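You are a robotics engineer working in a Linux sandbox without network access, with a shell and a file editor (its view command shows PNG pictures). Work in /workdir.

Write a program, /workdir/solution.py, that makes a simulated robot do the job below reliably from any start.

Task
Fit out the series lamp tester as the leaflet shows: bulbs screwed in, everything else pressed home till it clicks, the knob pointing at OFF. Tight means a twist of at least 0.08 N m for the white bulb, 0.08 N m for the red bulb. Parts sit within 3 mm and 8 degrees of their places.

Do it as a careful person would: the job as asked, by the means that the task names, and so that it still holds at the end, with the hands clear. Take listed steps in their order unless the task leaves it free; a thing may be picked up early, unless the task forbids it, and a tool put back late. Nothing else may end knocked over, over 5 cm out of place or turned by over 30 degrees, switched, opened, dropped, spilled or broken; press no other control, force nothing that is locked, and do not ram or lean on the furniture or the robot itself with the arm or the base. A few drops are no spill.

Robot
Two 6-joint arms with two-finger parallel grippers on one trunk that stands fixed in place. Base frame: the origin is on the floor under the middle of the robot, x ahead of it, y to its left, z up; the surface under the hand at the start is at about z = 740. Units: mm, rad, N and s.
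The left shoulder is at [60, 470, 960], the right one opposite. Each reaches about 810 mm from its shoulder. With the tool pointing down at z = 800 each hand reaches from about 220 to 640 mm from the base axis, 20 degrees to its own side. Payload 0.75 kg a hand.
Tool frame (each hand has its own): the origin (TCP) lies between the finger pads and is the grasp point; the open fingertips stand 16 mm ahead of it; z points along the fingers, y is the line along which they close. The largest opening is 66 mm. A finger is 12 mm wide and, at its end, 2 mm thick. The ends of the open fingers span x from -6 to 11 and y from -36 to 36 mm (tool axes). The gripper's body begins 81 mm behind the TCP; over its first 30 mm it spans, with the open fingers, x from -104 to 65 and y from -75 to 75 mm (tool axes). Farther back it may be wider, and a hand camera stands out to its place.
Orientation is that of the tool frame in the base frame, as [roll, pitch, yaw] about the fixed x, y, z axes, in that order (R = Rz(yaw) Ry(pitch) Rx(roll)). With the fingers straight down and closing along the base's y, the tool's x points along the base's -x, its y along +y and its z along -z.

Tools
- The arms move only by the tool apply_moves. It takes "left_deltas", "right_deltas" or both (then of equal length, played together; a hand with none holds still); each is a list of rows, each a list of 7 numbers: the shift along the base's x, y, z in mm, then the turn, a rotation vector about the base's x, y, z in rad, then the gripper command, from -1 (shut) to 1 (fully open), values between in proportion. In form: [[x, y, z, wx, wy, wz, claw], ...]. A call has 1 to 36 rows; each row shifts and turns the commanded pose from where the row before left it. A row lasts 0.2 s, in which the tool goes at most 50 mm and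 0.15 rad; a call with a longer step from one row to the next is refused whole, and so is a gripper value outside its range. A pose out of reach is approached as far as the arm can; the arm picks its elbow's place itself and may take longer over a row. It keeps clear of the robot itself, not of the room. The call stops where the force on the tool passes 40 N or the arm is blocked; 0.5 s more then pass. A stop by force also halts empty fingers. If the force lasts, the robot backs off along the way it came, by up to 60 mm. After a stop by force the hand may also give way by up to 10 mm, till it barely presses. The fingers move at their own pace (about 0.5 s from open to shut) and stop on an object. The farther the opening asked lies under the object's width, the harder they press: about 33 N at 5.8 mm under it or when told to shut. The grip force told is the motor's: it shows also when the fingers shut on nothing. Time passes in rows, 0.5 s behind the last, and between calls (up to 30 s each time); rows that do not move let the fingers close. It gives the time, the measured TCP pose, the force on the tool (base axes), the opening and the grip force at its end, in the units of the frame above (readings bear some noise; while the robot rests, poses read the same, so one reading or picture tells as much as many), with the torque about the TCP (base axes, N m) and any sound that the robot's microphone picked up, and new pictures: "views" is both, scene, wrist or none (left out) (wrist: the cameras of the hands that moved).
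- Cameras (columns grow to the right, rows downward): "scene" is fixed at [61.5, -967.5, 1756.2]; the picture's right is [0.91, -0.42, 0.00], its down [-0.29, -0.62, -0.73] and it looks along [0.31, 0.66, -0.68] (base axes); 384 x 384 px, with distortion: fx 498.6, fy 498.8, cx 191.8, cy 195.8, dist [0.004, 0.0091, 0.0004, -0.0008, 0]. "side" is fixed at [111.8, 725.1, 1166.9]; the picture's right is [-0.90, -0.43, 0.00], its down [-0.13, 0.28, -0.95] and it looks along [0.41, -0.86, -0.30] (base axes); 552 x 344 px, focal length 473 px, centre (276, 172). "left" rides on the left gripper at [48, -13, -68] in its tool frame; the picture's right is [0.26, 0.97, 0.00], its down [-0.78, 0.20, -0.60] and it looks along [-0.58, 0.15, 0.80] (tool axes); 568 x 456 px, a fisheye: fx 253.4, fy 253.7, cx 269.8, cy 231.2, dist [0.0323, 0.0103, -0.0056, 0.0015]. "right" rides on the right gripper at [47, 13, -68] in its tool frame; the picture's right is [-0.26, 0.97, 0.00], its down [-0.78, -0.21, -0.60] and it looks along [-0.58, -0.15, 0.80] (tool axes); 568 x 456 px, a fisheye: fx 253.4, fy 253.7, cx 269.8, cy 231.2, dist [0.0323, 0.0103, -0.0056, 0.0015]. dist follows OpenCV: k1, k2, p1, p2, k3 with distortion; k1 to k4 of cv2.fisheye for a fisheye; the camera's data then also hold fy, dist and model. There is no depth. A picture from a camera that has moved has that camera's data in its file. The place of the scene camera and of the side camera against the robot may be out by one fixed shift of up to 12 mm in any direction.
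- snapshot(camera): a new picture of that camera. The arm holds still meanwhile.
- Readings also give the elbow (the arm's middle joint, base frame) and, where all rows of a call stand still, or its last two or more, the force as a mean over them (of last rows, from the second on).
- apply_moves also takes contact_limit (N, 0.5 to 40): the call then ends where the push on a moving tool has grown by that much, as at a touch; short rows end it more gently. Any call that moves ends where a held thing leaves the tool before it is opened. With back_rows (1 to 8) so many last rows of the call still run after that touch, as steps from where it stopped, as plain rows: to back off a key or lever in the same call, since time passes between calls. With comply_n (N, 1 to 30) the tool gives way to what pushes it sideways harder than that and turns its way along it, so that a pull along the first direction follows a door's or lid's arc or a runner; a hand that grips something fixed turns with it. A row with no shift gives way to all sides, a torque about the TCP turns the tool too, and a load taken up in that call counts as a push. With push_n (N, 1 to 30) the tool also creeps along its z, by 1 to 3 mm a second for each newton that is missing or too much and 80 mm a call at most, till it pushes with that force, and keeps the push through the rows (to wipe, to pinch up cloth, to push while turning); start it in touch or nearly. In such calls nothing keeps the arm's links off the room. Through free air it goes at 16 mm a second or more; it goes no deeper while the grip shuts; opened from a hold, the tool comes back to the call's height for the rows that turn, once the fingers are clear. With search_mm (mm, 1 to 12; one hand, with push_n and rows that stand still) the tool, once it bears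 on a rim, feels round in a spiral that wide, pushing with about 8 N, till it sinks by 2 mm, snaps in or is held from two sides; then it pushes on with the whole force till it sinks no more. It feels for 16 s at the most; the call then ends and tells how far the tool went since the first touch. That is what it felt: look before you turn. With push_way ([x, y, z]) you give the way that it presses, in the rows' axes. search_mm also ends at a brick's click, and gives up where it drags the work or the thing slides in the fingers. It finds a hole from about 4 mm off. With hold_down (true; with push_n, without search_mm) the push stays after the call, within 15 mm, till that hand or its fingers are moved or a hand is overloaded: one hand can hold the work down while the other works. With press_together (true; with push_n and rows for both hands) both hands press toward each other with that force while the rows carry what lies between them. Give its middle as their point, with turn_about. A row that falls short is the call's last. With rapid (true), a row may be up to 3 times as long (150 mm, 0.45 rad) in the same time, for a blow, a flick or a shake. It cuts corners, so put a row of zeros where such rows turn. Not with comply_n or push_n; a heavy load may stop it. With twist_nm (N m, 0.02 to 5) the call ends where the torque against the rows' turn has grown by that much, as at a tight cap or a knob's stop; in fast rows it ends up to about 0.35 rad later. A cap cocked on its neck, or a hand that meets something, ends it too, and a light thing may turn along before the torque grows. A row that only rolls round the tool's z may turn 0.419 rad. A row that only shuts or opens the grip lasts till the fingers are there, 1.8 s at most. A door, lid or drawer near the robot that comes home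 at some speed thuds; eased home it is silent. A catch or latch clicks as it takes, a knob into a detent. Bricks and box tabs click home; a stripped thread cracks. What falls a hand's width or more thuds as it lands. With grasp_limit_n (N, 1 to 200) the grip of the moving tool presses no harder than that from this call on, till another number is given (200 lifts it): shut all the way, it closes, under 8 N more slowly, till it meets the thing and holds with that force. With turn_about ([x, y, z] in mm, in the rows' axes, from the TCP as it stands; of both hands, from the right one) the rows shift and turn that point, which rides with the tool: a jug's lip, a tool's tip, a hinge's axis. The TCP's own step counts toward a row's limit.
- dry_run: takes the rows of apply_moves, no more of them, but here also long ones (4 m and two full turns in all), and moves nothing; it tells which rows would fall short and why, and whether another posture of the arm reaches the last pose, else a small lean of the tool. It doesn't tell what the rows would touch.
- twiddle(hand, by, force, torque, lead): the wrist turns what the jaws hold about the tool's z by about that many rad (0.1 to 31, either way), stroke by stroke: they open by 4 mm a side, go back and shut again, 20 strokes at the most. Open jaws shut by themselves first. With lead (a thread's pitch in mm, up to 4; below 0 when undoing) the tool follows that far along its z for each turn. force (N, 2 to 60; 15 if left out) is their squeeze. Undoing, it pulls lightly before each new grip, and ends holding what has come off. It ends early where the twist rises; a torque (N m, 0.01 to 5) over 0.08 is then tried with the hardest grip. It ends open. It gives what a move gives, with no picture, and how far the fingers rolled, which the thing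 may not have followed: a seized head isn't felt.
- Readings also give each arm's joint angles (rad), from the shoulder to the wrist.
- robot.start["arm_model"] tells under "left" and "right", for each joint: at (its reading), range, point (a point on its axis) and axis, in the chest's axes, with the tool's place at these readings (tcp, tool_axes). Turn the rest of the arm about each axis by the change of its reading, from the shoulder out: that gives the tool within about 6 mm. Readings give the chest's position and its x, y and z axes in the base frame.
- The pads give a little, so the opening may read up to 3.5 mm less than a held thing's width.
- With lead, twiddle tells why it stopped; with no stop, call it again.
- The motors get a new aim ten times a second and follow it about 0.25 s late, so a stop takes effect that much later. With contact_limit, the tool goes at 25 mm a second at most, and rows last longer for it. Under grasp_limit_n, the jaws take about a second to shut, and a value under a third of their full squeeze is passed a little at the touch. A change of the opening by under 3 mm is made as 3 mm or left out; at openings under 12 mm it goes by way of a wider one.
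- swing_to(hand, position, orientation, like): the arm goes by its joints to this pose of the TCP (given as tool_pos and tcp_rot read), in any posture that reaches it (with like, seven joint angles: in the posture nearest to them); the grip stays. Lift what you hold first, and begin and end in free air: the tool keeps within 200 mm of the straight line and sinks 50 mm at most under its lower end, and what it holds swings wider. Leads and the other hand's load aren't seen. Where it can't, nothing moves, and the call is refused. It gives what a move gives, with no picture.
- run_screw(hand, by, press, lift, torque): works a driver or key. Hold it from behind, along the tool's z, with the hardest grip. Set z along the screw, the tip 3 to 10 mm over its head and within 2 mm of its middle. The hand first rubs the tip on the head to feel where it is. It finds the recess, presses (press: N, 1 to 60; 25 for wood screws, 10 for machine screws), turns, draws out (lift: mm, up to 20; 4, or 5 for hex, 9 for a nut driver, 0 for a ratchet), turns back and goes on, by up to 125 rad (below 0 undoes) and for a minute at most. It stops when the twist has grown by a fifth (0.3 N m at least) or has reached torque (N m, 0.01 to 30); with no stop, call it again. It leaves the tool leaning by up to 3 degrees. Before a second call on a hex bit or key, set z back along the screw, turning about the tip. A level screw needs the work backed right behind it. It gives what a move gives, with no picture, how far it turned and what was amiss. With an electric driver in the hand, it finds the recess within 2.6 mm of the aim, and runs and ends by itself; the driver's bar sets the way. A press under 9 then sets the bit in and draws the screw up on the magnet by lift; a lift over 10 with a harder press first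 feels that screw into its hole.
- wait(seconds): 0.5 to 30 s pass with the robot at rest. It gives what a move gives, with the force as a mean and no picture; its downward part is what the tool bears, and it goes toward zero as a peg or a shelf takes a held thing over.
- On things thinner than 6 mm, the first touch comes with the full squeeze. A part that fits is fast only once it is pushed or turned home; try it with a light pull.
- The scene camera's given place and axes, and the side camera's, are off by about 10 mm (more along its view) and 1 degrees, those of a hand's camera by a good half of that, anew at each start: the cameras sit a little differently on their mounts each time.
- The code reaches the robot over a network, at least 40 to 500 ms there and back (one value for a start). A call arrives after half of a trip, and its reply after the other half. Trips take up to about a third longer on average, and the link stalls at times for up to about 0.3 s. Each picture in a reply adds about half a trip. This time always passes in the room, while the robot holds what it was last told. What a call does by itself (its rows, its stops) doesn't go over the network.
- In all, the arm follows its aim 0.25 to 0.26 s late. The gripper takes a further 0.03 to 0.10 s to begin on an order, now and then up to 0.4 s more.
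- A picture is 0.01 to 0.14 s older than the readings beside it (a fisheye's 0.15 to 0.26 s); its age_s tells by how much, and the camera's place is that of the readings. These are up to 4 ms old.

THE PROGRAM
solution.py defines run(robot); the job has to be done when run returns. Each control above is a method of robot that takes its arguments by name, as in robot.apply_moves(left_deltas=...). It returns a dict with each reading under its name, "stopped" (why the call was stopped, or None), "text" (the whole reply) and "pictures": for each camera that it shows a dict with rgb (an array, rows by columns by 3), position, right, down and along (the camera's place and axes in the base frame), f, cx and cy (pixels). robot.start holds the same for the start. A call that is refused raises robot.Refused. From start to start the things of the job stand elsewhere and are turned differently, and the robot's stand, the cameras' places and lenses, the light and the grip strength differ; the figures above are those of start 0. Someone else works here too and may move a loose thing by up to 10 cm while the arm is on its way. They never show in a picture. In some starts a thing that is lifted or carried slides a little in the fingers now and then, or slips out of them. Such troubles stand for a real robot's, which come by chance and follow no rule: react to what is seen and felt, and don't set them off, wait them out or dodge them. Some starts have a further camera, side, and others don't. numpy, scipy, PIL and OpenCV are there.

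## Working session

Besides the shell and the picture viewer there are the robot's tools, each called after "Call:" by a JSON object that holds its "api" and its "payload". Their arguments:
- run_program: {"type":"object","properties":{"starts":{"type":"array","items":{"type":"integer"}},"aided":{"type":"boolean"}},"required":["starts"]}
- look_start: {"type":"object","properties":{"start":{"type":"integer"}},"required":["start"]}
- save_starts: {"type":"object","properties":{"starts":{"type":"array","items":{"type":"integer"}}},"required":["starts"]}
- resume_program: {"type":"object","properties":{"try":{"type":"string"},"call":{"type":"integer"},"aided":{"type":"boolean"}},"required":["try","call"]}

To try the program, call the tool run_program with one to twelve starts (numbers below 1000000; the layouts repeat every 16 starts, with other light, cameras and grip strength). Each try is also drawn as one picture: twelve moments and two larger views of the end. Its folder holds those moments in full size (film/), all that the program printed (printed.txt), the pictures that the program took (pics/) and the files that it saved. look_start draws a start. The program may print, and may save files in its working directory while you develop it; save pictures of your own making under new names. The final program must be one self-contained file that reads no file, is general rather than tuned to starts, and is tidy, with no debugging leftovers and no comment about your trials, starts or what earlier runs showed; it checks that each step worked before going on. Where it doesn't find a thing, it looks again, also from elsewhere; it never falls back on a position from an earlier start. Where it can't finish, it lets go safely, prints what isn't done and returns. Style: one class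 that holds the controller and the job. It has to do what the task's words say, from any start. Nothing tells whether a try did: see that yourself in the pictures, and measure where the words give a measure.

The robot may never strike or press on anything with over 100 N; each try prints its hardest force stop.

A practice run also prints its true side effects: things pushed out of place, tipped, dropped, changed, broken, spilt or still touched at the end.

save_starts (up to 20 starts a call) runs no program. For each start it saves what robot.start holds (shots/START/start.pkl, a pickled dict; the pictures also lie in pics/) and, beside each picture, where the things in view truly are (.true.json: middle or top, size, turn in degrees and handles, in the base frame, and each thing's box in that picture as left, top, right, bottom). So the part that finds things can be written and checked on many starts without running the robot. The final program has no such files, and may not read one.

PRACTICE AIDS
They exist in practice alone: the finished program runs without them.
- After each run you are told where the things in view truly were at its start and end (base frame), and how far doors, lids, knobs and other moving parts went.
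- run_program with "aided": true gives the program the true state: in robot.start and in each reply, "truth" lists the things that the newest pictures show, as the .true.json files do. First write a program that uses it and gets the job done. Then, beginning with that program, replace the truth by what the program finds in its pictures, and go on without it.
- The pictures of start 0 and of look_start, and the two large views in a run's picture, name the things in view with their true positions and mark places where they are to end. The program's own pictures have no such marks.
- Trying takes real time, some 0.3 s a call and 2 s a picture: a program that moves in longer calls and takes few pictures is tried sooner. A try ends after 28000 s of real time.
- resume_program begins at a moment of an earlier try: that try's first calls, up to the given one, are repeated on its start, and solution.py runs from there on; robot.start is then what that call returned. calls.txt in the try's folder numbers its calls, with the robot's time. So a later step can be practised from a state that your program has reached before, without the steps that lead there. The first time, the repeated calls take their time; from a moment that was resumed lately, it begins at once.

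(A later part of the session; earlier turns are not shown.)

```bash
cd /workdir; cat src/f_vision.py src/g_find.py
```

```text
# ---------------------------------------------------------------- seeing

def tones(rgb):
    """Hue as two log ratios, and log brightness."""
    v = np.log(np.maximum(rgb, 0) + 12.0)
    return np.stack([v[..., 0] - v[..., 1], v[..., 2] - v[..., 1], v.mean(-1)], -1)


def mismatch(tone, paint):
    """The squared distance of tones from a paint, in units of its spread."""
    p, light = PAINTS[paint], tone[..., 2]
    warmer = WARMER_IN_SHADE[paint] * np.maximum(4.1 - light, 0)
    a, b = tone[..., 0] - p[..., 0] - warmer, tone[..., 1] - p[..., 1] + warmer
    c, s = np.cos(p[..., 2]), np.sin(p[..., 2])
    hue = (((a * c + b * s) / p[..., 3]) ** 2 + ((b * c - a * s) / p[..., 4]) ** 2) / np.maximum(5.0 - light, 1) ** 2
    return hue + (np.maximum(p[..., 5] - light, 0) / 0.12) ** 2 + (np.maximum(light - p[..., 6], 0) / 0.1) ** 2


def likeness(tone, paint, slack=1.0):
    """How well tones suit a paint, from 0 to 1."""
    return 1 / (1 + (mismatch(tone, paint) / (12 * slack ** 2)) ** 2)


def density(tone, paint):
    p = PAINTS[paint]
    return 0.16 / (1 + mismatch(tone, paint) / 6) ** 4 / (p[..., 3] * p[..., 4] * (p[..., 6] - p[..., 5] + 0.3))


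def sample(image, uv):
    flat = uv.reshape(-1, 2).astype(np.float32)
    n, depth = len(flat), image.shape[2:]
    grid = np.resize(flat, (n // 1024 + 1, 1024, 2))
    return cv2.remap(image, grid, None, cv2.INTER_LINEAR).reshape(-1, *depth)[:n].reshape(uv.shape[:-1] + depth)


class View:
    """One picture of a hand's camera, with the camera's pose."""

    def __init__(self, rgb, lens, camera, fingers, gain):
        self.raw, self.lens, self.camera, self.fingers = rgb, lens, camera, fingers
        self.hidden = (cv2.dilate(fingers, np.ones((7, 7), np.uint8)) > 0) | lens.rim
        self.balance(gain)

    def balance(self, gain):
        self.image = np.uint16(cv2.GaussianBlur(self.raw * np.float32(64 * np.asarray(gain)), (0, 0), 0.6))

    @property
    def eye(self):
        return self.camera[:3, 3]

    def project(self, P):
        return self.lens.project((P - self.eye) @ self.camera[:3, :3])

    def rays(self, uv):
        return self.lens.rays(uv) @ self.camera[:3, :3].T

    def sees(self, uv):
        u, v = np.round(uv[..., 0]).astype(int), np.round(uv[..., 1]).astype(int)
        ok = (u >= 0) & (u < self.lens.width) & (v >= 0) & (v < self.lens.height)
        ok[ok] = ~self.hidden[v[ok], u[ok]]
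        return ok

    def colours(self, uv):
        return sample(self.image, uv) / np.float32(64)

    def cast(self, things, uv):
        """Depth, thing, piece and paint behind each pixel; `things` lists (solid, pose)."""
        rays = self.rays(uv)
        depth, (thing, piece, paint) = np.full(len(uv), np.inf), np.full((3, len(uv)), -1)
        for k, (solid, T) in enumerate(things):
            d, i, p = solid.cast((self.eye - T[:3, 3]) @ T[:3, :3], rays @ T[:3, :3])
            first = d < depth
            depth[first], thing[first], piece[first], paint[first] = d[first], k, i[first], p[first]
        return depth, thing, piece, paint

    def normals(self, P, ways):
        uv = self.project(P)
        return uv, unit(self.project(P + 0.01 * ways) - uv)[:, ::-1] * [1, -1]

    def edges(self, things, reach, spacing=3.0, slack=1.0):
        """Find the outline of the first of `things` near where it should be; the others may hide it."""
        solid, T = things[0]
        P, ways, owner = solid.outline((self.eye - T[:3, 3]) @ T[:3, :3], spacing / self.lens.f[0])
        P = apply(T, P)
        uv, normal = self.normals(P, ways @ T[:3, :3].T)
        ok = self.sees(uv)
        P, uv, normal, owner = P[ok], uv[ok], normal[ok], owner[ok]
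        _, thing, piece, paint = self.cast(things, np.r_[uv - 0.7 * normal, uv + 0.7 * normal])
        own, paint = ((thing == 0) & (piece == np.tile(owner, 2))).reshape(2, -1), paint.reshape(2, -1)
        ok = own.any(0) & ((paint[0] != paint[1]) | (thing.reshape(2, -1) != 0).any(0))
        flip = ~own[0]
        normal[flip], paint[:, flip] = -normal[flip], paint[::-1, flip]
        return Edges(self, P[ok], uv[ok], normal[ok], paint[0, ok], paint[1, ok], reach, slack)


class Edges:
    """Model points and, across each, the places in the picture that look like its edge."""

    def __init__(self, view, P, uv, normal, inner, outer, reach, slack):
        self.P, self.uv, self.normal, self.inner, self.outer, self.view = P, uv, normal, inner, outer, view
        t = np.arange(-reach - 3, reach + 4)
        line = uv[:, None] + t[:, None] * normal[:, None]
        along = normal[:, None, ::-1] * [0.6, -0.6]
        c = (view.colours(line + along) + view.colours(line - along)) / 2
        slope = np.linalg.norm(c[:, 2:] - c[:, :-2], axis=-1)[:, 1:-1]
        before, here, after = slope[:, :-2], slope[:, 1:-1], slope[:, 2:]
        a, b = c[:, 1:-5], c[:, 5:-1]
        step = np.linalg.norm(b - a, axis=-1) / (np.linalg.norm(a + b, axis=-1) / 2 + 30)
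        seen = view.sees(line)
        i, j = np.nonzero((here >= before) & (here > after) & (step > 0.06) & seen[:, 1:-5] & seen[:, 5:-1])
        a, b = tones(a[i, j]), tones(b[i, j])
        suits = likeness(a, inner[i], slack)
        beyond = np.where(outer[i] >= 0, likeness(b, outer[i], slack), 0.8)
        beyond *= np.clip(1.3 - likeness(b, inner[i], slack) / (suits + 0.02), 0.1, 1)
        score = np.zeros(here.shape)
        score[i, j] = np.clip(step[i, j] / 0.25, 0, 1) * np.sqrt(suits * beyond)
        shift = (before - after) / np.minimum(2 * (before - 2 * here + after), -1e-6)
        best = np.argsort(-score, 1)[:, :3]
        self.score = np.take_along_axis(score, best, 1)
        self.offset = np.take_along_axis(t[3:-3] + np.clip(shift, -0.5, 0.5), best, 1)

    def jacobian(self, pivot):
        g = np.stack([((self.view.project(self.P + 0.01 * e) - self.uv) * self.normal).sum(1) for e in np.eye(3)], 1) * 100
        return np.c_[g, np.cross(self.P - pivot, g)]


def agreement(offset, score, moved, scale):
    """For each model point: its best edge's weight and offset, were the point moved so."""
    w = score / (1 + ((offset - moved[..., None]) / scale) ** 2) ** 2
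    best = w.argmax(-1)[..., None]
    return np.take_along_axis(w, best, -1)[..., 0], np.take_along_axis(np.broadcast_to(offset, w.shape), best, -1)[..., 0]


def align(edge_sets, pivot, prior, pull, scales, start=None):
    """The nudge about `pivot` that lays model edges on seen ones, held toward `pull` by the weights `prior`.

    Also gives the information from the edges alone and the share of them that was found."""
    J = np.concatenate([e.jacobian(pivot) for e in edge_sets])
    offset, score = (np.concatenate([getattr(e, name) for e in edge_sets]) for name in ("offset", "score"))
    x = np.zeros(6) if start is None else start
    for scale in scales:
        w, target = agreement(offset, score, J @ x, scale)
        w = w / (4 * scale ** 2)
        H = J.T @ (J * w[:, None])
        x = np.linalg.solve(H + prior, J.T @ (w * target) + prior @ pull)
    return x, H, agreement(offset, score, J @ x, 1.5)[0].sum() / (len(J) + 5)


def weights(shift, angle):
    """Information of a pose known to so many mm and rad."""
    return np.diag(np.r_[np.ones(3) / np.square(shift), np.ones(3) / np.square(angle)])


def moved(T, pivot, x):
    return shifted(turned_about(T, pivot, x[3:]), x[:3])


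def locate_camera(view, things, landmarks, shift, angle):
    """Correct the view's camera by so many of the first `things`, from a pose good to about `shift` and `angle`."""
    guess, prior = view.camera, weights(shift, angle)
    reach = int(np.clip(3 * view.lens.f[0] * np.hypot(angle, shift / 200), 4, 36))
    slack = 1.0 if reach < 10 else 1.6
    while True:
        sets = [view.edges(things[k:] + things[:k], reach, 3.0 if reach < 10 else 7.0, slack) for k in range(landmarks)]
        count, start = sum(len(edges.P) for edges in sets), None
        if count < 30:
            view.camera = guess
            return np.zeros((6, 6)), 0.0
        if reach > 12:
            turns = np.stack(combinations(*[np.linspace(-1, 1, 15) * reach / view.lens.f[0]] * 3), -1)
            few = slice(None, None, count // 250 + 1)
            votes = sum(agreement(e.offset[few], e.score[few], turns @ e.jacobian(view.eye)[few, 3:].T, reach / 6)[0].sum(1) for e in sets)
            start = np.r_[0, 0, 0, turns[votes.argmax()]]
        scales = np.geomspace(reach / 3.5, max(reach / 12, 0.6), 10)
        x, H, found = align(sets, view.eye, prior, difference(view.camera, guess), scales, start)
        view.camera = nudged(view.camera, -x)
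        if reach <= 3:
            return H, found
        reach = max(3, reach // 3)


def locate_mount(lens, mount, shots):
    """The camera's pose on the hand, from (picture, opening) pairs that show the fingers against something light."""
    given = mount
    for reach in (48, 32, 16, 8, 4, 3):
        sets = []
        for rgb, gap in shots:
            view = View(rgb, lens, mount, np.zeros(rgb.shape[:2], np.uint8), 1.0)
            mask = finger_mask(lens, mount, gap)
            P, ways = finger_edges(gap)
            uv, normal = view.normals(P, ways)
            ok = view.sees(uv + 4 * normal) & view.sees(uv - 4 * normal)
            P, uv, normal = P[ok], uv[ok], normal[ok]
            a, b = (mask[tuple(np.round(uv + s * normal).astype(int).T[::-1])] for s in (-1.6, 1.6))
            normal[b > a] *= -1
            ok = a != b
            sets.append(Edges(view, P[ok], uv[ok], normal[ok], np.full(ok.sum(), BLACK), np.full(ok.sum(), -1), reach, 2.0))
        x, _, found = align(sets, mount[:3, 3], weights(6, 0.015), difference(mount, given), np.geomspace(reach, reach / 6, 10))
        mount = nudged(mount, -x)
    return mount, found


def plan_view(view, solid, height):
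    """The rough pose of the bench in a view whose camera is given in the robot's frame, and how well it matches."""
    cell, paints = 4.0, (CREAM, CREAM, RED, BLUE, GREEN, YELLOW, BOARD)
    x, y = np.meshgrid(np.arange(50, 1100, cell), np.arange(-750, 750, cell), indexing="ij")
    uv = view.project(np.stack([x, y, np.full_like(x, height + PLATE)], -1))
    tone, seen = tones(view.colours(uv)), view.sees(uv)
    maps = [cv2.GaussianBlur(np.float32(likeness(tone, paint, 1.5) * seen), (0, 0), 1.5) for paint in paints]
    u, v = combinations(*[np.arange(-50, 51) * cell] * 2)
    best = 0.0, None
    for yaw in np.radians(np.arange(-32, 33, 4)):
        top = solid.cast(np.array([0, 0, 1e5]), unit(np.c_[u, v, np.full_like(u, PLATE - 1e5)] @ rot_z(yaw)))[2].reshape(101, 101)
        score = 0
        for paint, seen_paint in zip(paints, maps):
            mask = top == paint
            template = np.float32(mask / max(mask.sum(), 1) - ~mask / (~mask).sum())
            score = score + np.sqrt(cv2.filter2D(seen_paint, -1, template, borderType=cv2.BORDER_CONSTANT).clip(0)) / len(paints)
        k = score.argmax()
        if score.flat[k] > best[0]:
            best = score.flat[k], pose(rot_z(yaw), [x.flat[k], y.flat[k], height])
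    return best


def white_balance(view, things, casts):
    """Balance the view by the plate and the board in it; `casts` gathers the camera's colour cast over its pictures."""
    uv = view.lens.pixels[::8, ::8].reshape(-1, 2)
    uv = uv[view.sees(uv)]
    paint, colours, exposures = view.cast(things, uv)[3], sample(view.raw, uv), []
    for which, wanted in ((CREAM, [215, 202, 167]), (BOARD, [132, 108, 73])):
        if (paint == which).sum() > 80:
            seen = np.median(colours[paint == which], 0)
            gain = np.log(wanted / np.maximum(seen, 1))
            exposures.append(gain[1])
            if seen.max() < 235:
                casts.append(gain - gain[1])
    gain = np.exp(np.median(casts or [np.zeros(3)], 0) + np.clip(np.mean(exposures or [0]), -0.3, 0.3))
    view.balance(gain)
    return gain


# ---------------------------------------------------------------- finding the parts

def backdrop(tone, behind):
    """How well tones suit what lies behind them: a paint of the bench, or the table (below 0)."""
    bare = np.maximum(density(tone, TABLE), density(tone, MAT))
    return np.where(behind < 0, bare, np.max([density(tone, BOARD), density(tone, WOOD), density(tone, behind)], 0))


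def floor_height(x, y):
    """The height of the table, the job board or the tester's plate."""
    return np.where((np.abs(x) < 105) & (np.abs(y) < 165), PLATE, BOARD_TOP * ((np.abs(x) < 125) & (np.abs(y) < 360)))


class Part:
    """A part where it was last seen or left; `socket` is its place once it is fitted."""

    def __init__(self, kind, T):
        self.kind, self.socket, self.inspected = kind, None, False
        self.put(T)

    def put(self, T):
        self.pose, self.middle, self.thing, self.patches = T, T[:3, 3], (self.kind.solid, T), None

    def overlaps(self, other):
        return other.kind.solid.distance(apply(inv(other.pose) @ self.pose, self.kind.skin)).min() < -4


class Clues:
    """For a view at half its size: which pixels show a paint that the bench and the table don't account for."""

    def __init__(self, view, bench):
        self.view, self.tone = view, tones(view.image[::2, ::2] / np.float32(64))
        down = -view.rays(view.lens.pixels[::2, ::2])[..., 2]
        self.footprint = np.float32((2 * (view.eye[2] - 20) / view.lens.f[0] / np.maximum(down, 0.05)) ** 2)
        self.blind, self.maps = view.hidden[::2, ::2] | (down < 0.2), {}
        depth, _, _, paint = view.cast([(bench, np.eye(4))], view.lens.pixels[::4, ::4].reshape(-1, 2))
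        size = view.hidden[::4, ::4].shape
        self.depth, paint = np.float32(depth.reshape(size).clip(0, 5000)), paint.reshape(size).repeat(2, 0).repeat(2, 1)
        self.ground = np.zeros(paint.shape, np.float32)
        for p in np.unique(paint):
            near = cv2.dilate(np.uint8(paint == p), np.ones((5, 5), np.uint8)) > 0
            self.ground[near] = np.maximum(self.ground[near], (1 + (p >= 0)) * backdrop(self.tone[near], p))
        plain = np.uint8(((self.ground > 1.5) | (backdrop(self.tone, BOARD) > 1.5) | (paint >= 0)) & ~self.blind)
        patches = cv2.connectedComponents(cv2.morphologyEx(plain, cv2.MORPH_OPEN, np.ones((3, 3), np.uint8)))[1]
        near_bench = np.bincount(patches.ravel(), paint.ravel() >= 0) > 20
        self.plain = np.float32(np.where(patches > 0, (near_bench | (np.bincount(patches.ravel()) > 2500))[patches], -1))

    def of(self, paint):
        """From -1, against the paint, to 1; patches too large for a part count little."""
        if paint not in self.maps:
            own = density(self.tone, paint)
            values = np.float32((own - self.ground - 0.1) / (own + self.ground + 0.1) * ~self.blind)
            patches = cv2.connectedComponents(cv2.erode(np.uint8(values > 0), np.ones((3, 3), np.uint8)))[1]
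            large = np.bincount(patches.ravel(), self.footprint.ravel()) > 4500
            large = cv2.dilate(np.uint8(large[patches] & (patches > 0)), np.ones((5, 5), np.uint8)) > 0
            self.maps[paint] = np.minimum(values, np.where(large, np.float32(0.3), np.float32(1)))
        return self.maps[paint]

    def shows(self, P, slack):
        uv = self.view.project(P)
        return self.view.sees(uv) & (sample(self.depth, uv / 4) > np.linalg.norm(P - self.view.eye, axis=-1) - slack)

    def explain(self, part):
        """Take the pixels of a known part out of the search."""
        hull = cv2.convexHull(np.int32(self.view.project(apply(part.pose, part.kind.skin)) / 2 + 0.5))
        self.blind = cv2.fillConvexPoly(np.uint8(self.blind), hull, 1) > 0
        for values in self.maps.values():
            values[self.blind] = 0


def spots(clues, kind, area, count):
    """The places in an area (x and y ranges) where the views agree on a patch of the kind's paint and size."""
    cell = 4.0
    x, y = np.meshgrid(np.arange(*area[0], cell), np.arange(*area[1], cell), indexing="ij")
    radius, thin = kind.size / cell, -kind.solid.pieces[0].distance(np.zeros(3))
    layers = np.stack([np.stack([x, y, floor_height(x, y) + thin + lift], -1) for lift in (0, 13, 28)]).astype(np.float32)
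    total, weight = np.zeros((2,) + layers.shape[:3], np.float32)
    for clue in clues:
        w = clue.shows(layers, 8) * (250 / np.linalg.norm(layers - clue.view.eye, axis=-1)) ** 2
        total += w * sample(clue.of(kind.paint), clue.view.project(layers) / 2)
        weight += w
    votes = np.maximum(total / (weight + 0.3) + 0.5, 0)
    score = ndimage.gaussian_filter(votes, (0, 0.3 * radius, 0.3 * radius)) - ndimage.gaussian_filter(votes, (0, 1.1 * radius, 1.1 * radius))
    best = score.max(0)
    i, j = np.nonzero((best == ndimage.maximum_filter(best, int(1.3 * radius) | 1)) & (best > 0.12))
    order = np.argsort(-best[i, j])[:count]
    return layers[score.argmax(0)[i, j], i, j][order].astype(float)


def witnesses(clues, point, count):
    """The few views that show a point best, from ways that differ."""
    clues = [clue for clue in clues if clue.shows(point + 8 * np.r_[np.eye(3), -np.eye(3)], 25).sum() >= 5]
    chosen = []
    while clues and len(chosen) < count:
        def cost(clue):
            way = clue.view.eye - point
            apart = min([angle_between(way, other.view.eye - point) for other in chosen] + [0.6])
            return np.linalg.norm(way) / (0.4 + apart)
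        chosen.append(min(clues, key=cost))
        clues.remove(chosen[-1])
    return chosen


class Silhouettes:
    """The patches of a kind's paints about a spot, cut from several views for a pinhole camera that faces the spot."""

    HALF = 80

    def __init__(self, clues, kind, spot):
        self.kind, self.cuts = kind, []
        a, b = np.meshgrid(*[np.arange(-self.HALF, self.HALF + 1.0)] * 2)
        for clue in clues:
            facing = pose(frame(spot - clue.view.eye, EX), clue.view.eye)
            f = np.linalg.norm(spot - clue.view.eye)
            uv = clue.view.project(apply(facing, np.stack([a, b, np.full_like(a, f)], -1))) / 2
            matrix = np.array([[f, 0, self.HALF], [0, f, self.HALF], [0, 0, 1]]) @ inv(facing)[:3]
            self.cuts.append((clue.view.eye, np.float32(matrix), {paint: sample(clue.of(paint), uv) for paint in set(kind.dot_paints)}))

    def cover(self, poses):
        """For each pose: the share of the part's silhouettes that shows its paints, less the share that doesn't."""
        kind, poses, total = self.kind, np.float32(poses), 0
        for eye, matrix, maps in self.cuts:
            way = np.einsum("ni,nij->nj", np.float32(unit(eye - poses[:, :3, 3])), poses[:, :3, :3])
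            rows = (matrix @ poses).transpose(1, 0, 2).reshape(-1, 4)
            for paint, values in maps.items():
                own = kind.dot_paints == paint
                u, v, w = (rows @ kind.dots[own].T).reshape(3, len(poses), -1)
                facing = np.maximum(way @ kind.normals[own].T, 0)
                total = total + (cv2.remap(values, u / w, v / w, cv2.INTER_LINEAR) * facing).sum(1)
        return 4 * total / len(self.cuts) / len(kind.dots)

    def search(self, spot, space):
        """For each side that the part may have uppermost: the pose about the spot that covers the patches best."""
        random, sides = np.random.default_rng(1), len(self.kind.rests)
        turns = Rotation.from_rotvec(random.normal(size=(sides * 200, 3)) * 0.2).as_matrix().reshape(sides, 200, 3, 3)
        turns = turns @ rot_z(around(200)) @ self.kind.rests[:, None]
        poses = pose(turns, spot + random.normal(size=(sides, 200, 3)) * 2 - turns @ self.kind.dots[:, :3].mean(0))
        for count, spread in zip(np.geomspace(12, 1.1, 14).astype(int), np.geomspace(1.0, 0.1, 14)):
            flat = poses.reshape(-1, 4, 4)
            scores = (self.cover(flat) - unrest(self.kind, flat, space)).reshape(poses.shape[:-2])
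            if poses.ndim == 5:
                poses, scores = np.take_along_axis(poses, scores.argmax(2)[..., None, None, None], 2)[:, :, 0], scores.max(2)
            best = np.take_along_axis(poses, np.argsort(-scores, 1)[:, :count, None, None], 1)[:, :, None]
            steps = random.normal(size=(sides, count, 60 // count + 5, 6)) * spread
            steps[..., 0, :], steps[..., 1::3, :3], steps[..., 2::3, 3:] = 0, 0, 0
            turns = Rotation.from_rotvec(0.25 * steps[..., 3:].reshape(-1, 3)).as_matrix().reshape(sides, count, -1, 3, 3)
            poses = pose(turns @ best[..., :3, :3], best[..., :3, 3] + 3.5 * steps[..., :3])
        order = np.argsort(-scores.max(1))
        return best[order, 0, 0], scores.max(1)[order]


def unrest(kind, poses, space):
    """How unlikely these poses are for a part at rest: sunk into something, afloat or askew."""
    gap = space.clearance(poses, kind.dots[::2, :3])
    x, y, z = np.abs(poses[:, 2, :3]).T
    level = np.maximum(z, np.hypot(x, y) if kind.round else np.maximum(x, y))
    return 0.04 * np.maximum(-gap - 1.5, 0) + 0.02 * np.clip(gap - 2.5, 0, 5) + 0.15 * np.arccos(np.minimum(level, 1))


def fine_pose(views, solid, T, others, reaches=(6, 4, 3), prior=weights(5, 0.2), slack=1.0):
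    """Lay a thing's outline on the edges in the views; also gives the share of it that was found."""
    guess = T
    for reach in reaches:
        edges = [view.edges([(solid, T)] + others, reach, 2.0 + reach / 6, slack) for view in views]
        x, _, found = align(edges, T[:3, 3], prior, difference(guess, T), np.geomspace(reach / 2.5, max(reach / 8, 0.6), 6))
        T = nudged(T, x)
    return T, found


def resemblance(views, kind, poses, others, on_table=True):
    """For each pose: how well the part, drawn there, accounts for the pixels that it would cover, from -1 to 1."""
    total, area = np.zeros((2, len(poses)))
    a, b = combinations(*[np.linspace(-kind.size, kind.size, 50)] * 2)
    for view in views:
        middle = poses[0, :3, 3]
        uv = view.project(middle + np.c_[a, b, 0 * a] @ frame(middle - view.eye, EX).T)
        uv = uv[view.sees(uv)]
        tone = tones(view.colours(uv))
        behind, _, _, paint = view.cast(others, uv)
        ground = backdrop(tone, paint) + 0.1
        for k, T in enumerate(poses):
            depth, _, _, paint = view.cast([(kind.solid, T)], uv)
            on = (depth < behind + 3) & (paint >= 0)
            own = density(tone[on], paint[on])
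            total[k] += ((own - ground[on]) / (own + ground[on]) if on_table else 2 * likeness(tone[on], paint[on], 2.0) - 1).sum()
            area[k] += on.sum()
    return total / (area.mean() + 20)


def marking(views, kind, poses):
    """For each pose: by how much the part's mark shows where it then would."""
    light, dark, least = kind.mark
    total = np.zeros(len(poses))
    for view in views:
        facing = (poses[:, :3, 2] * unit(view.eye - poses[:, :3, 3])).sum(1) * np.sign(light[0, 2])
        uv = [view.project(apply(poses, points)) for points in (light, dark)]
        seen = view.sees(uv[0]).all(1) & view.sees(uv[1]).all(1)
        a, b = (np.log(np.median(view.colours(points)[..., 0], 1) + 12) for points in uv)
        total += seen * np.maximum(facing - 0.15, 0) * (a - b - least)
    return total


def true_twin(views, kind, T, others):
    """The pose turned the way round that the part lies."""
    poses = T @ kind.twins
    return poses[(marking(views, kind, poses) if kind.mark else resemblance(views, kind, poses, others)).argmax()]


def size_up(clues, kind, spot, others, space, shakes=0):
    """The pose of a part of this kind near a spot, and how sure it is that there is one.

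    The best guess is shaken so many times, to see whether it settles in a better place."""
    clues = witnesses(clues, spot, 4)
    if len(clues) < 2:
        return None, 0.0
    views, random = [clue.view for clue in clues], np.random.default_rng(2)

    def settled(T, reaches, loose=True):
        T, _ = fine_pose(views, kind.solid, T, others, reaches, weights(5, 0.4))
        T, found = fine_pose(views, kind.solid, true_twin(views, kind, T, others), others, (4, 3))
        like = (resemblance(views, kind, T[None], others) - loose * unrest(kind, T[None], space))[0]
        small = max(sample(clue.of(kind.paint), clue.view.project(apply(T, kind.dots[:, :3] / 2)) / 2).max() for clue in clues)
        return T, 2 * found ** 2 * np.sqrt(max(like, 0) * max(small, 0))

    poses, scores = Silhouettes(clues, kind, spot).search(spot, space)
    tries = [(None, 0.0)] + [settled(T, (5,)) for T in poses[scores > max(0.05, scores[0] - 0.15)][:4]]
    tries += [settled(T, (5,), False) for T in kind.holders + kind.sockets if np.linalg.norm(T[:2, 3] - spot[:2]) < 20]
    for _ in range(shakes if len(tries) > 1 else 0):
        T, sure = max(tries, key=score_of)
        if sure > 0:
            tries.append(settled(nudged(T, np.r_[0, 0, 0, random.normal(size=3) * 5 / kind.size]), (8, 5)))
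    return max(tries, key=score_of)


def find_parts(clues, wanted, area, others, space):
    """The parts of the `wanted` kinds (a list, with repeats) that the views surely show in an area, and the doubtful ones."""
    parts, doubtful, wanted = [], [], list(wanted)
    for paint in (GREEN, BLUE, YELLOW, RED, ORANGE, CHINA, BAKELITE):
        sightings = []
        for kind in {kind.name: kind for kind in wanted if kind.paint == paint}.values():
            for rank, spot in enumerate(spots(clues, kind, area, 6 + 2 * wanted.count(kind))):
                T, sure = size_up(clues, kind, spot, others, space)
                sightings.append((Part(kind, at(*spot) if T is None else T), sure + 0.05 / (2 + rank)))
        for part, sure in sorted(sightings, key=score_of, reverse=True):
            if part.kind not in wanted or any(part.overlaps(other) for other in parts):
                continue
            if sure < 0.2:
                doubtful.append((part, sure))
                continue
            wanted.remove(part.kind)
            parts.append(part)
            for clue in clues:
                clue.explain(part)
    return parts, [part for part, _ in sorted(doubtful, key=score_of, reverse=True)]


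def held_pose(view, kind, tool, hold, others, doubt):
    """The pose of a part between the jaws: near `hold`, unless it shows clearly better where it may have slid."""
    axes = np.kron(np.eye(2), tool[:3, :3])

    def settled(T, reaches, doubt):
        prior = axes @ weights(np.array([1, 0.5, 1]) * doubt, np.array([0.015, 0.04, 0.015]) * doubt) @ axes.T
        T, found = fine_pose([view], kind.solid, T, others, reaches, prior, 2.0)
        return T, found * (1 + resemblance([view], kind, T[None], others, False)[0]) / 2

    x, z, tilt = combinations(*[np.arange(-10, 10.1, 1.25)] * 2, (-0.05, 0, 0.05))
    slides = np.c_[x, 0 * x, z, 0 * x, tilt, 0 * x] @ axes.T
    T, score = settled(tool @ hold, (8, 4, 3), doubt)
    found = [(T, 1.2 * score + 0.03)]
    for tilt in np.arange(-4, 5) * 0.15:
        T = tool @ turned_about(hold, PADS, tilt * EY)
        edges = view.edges([(kind.solid, T)] + others, 32, 6.0, 2.0)
        votes = agreement(edges.offset, edges.score, slides @ edges.jacobian(T[:3, 3]).T, 3.5)[0].sum(1)
        T, score = settled(nudged(T, slides[(votes * (1 - 0.01 * np.hypot(x, z))).argmax()]), (5, 3), 1.5)
        slip = difference(inv(tool) @ T, hold)
        found.append((T, score / (1 + 0.01 * np.linalg.norm(slip[:3]) + 0.25 * abs(slip[4]))))
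    return max(found, key=score_of)[0]
```

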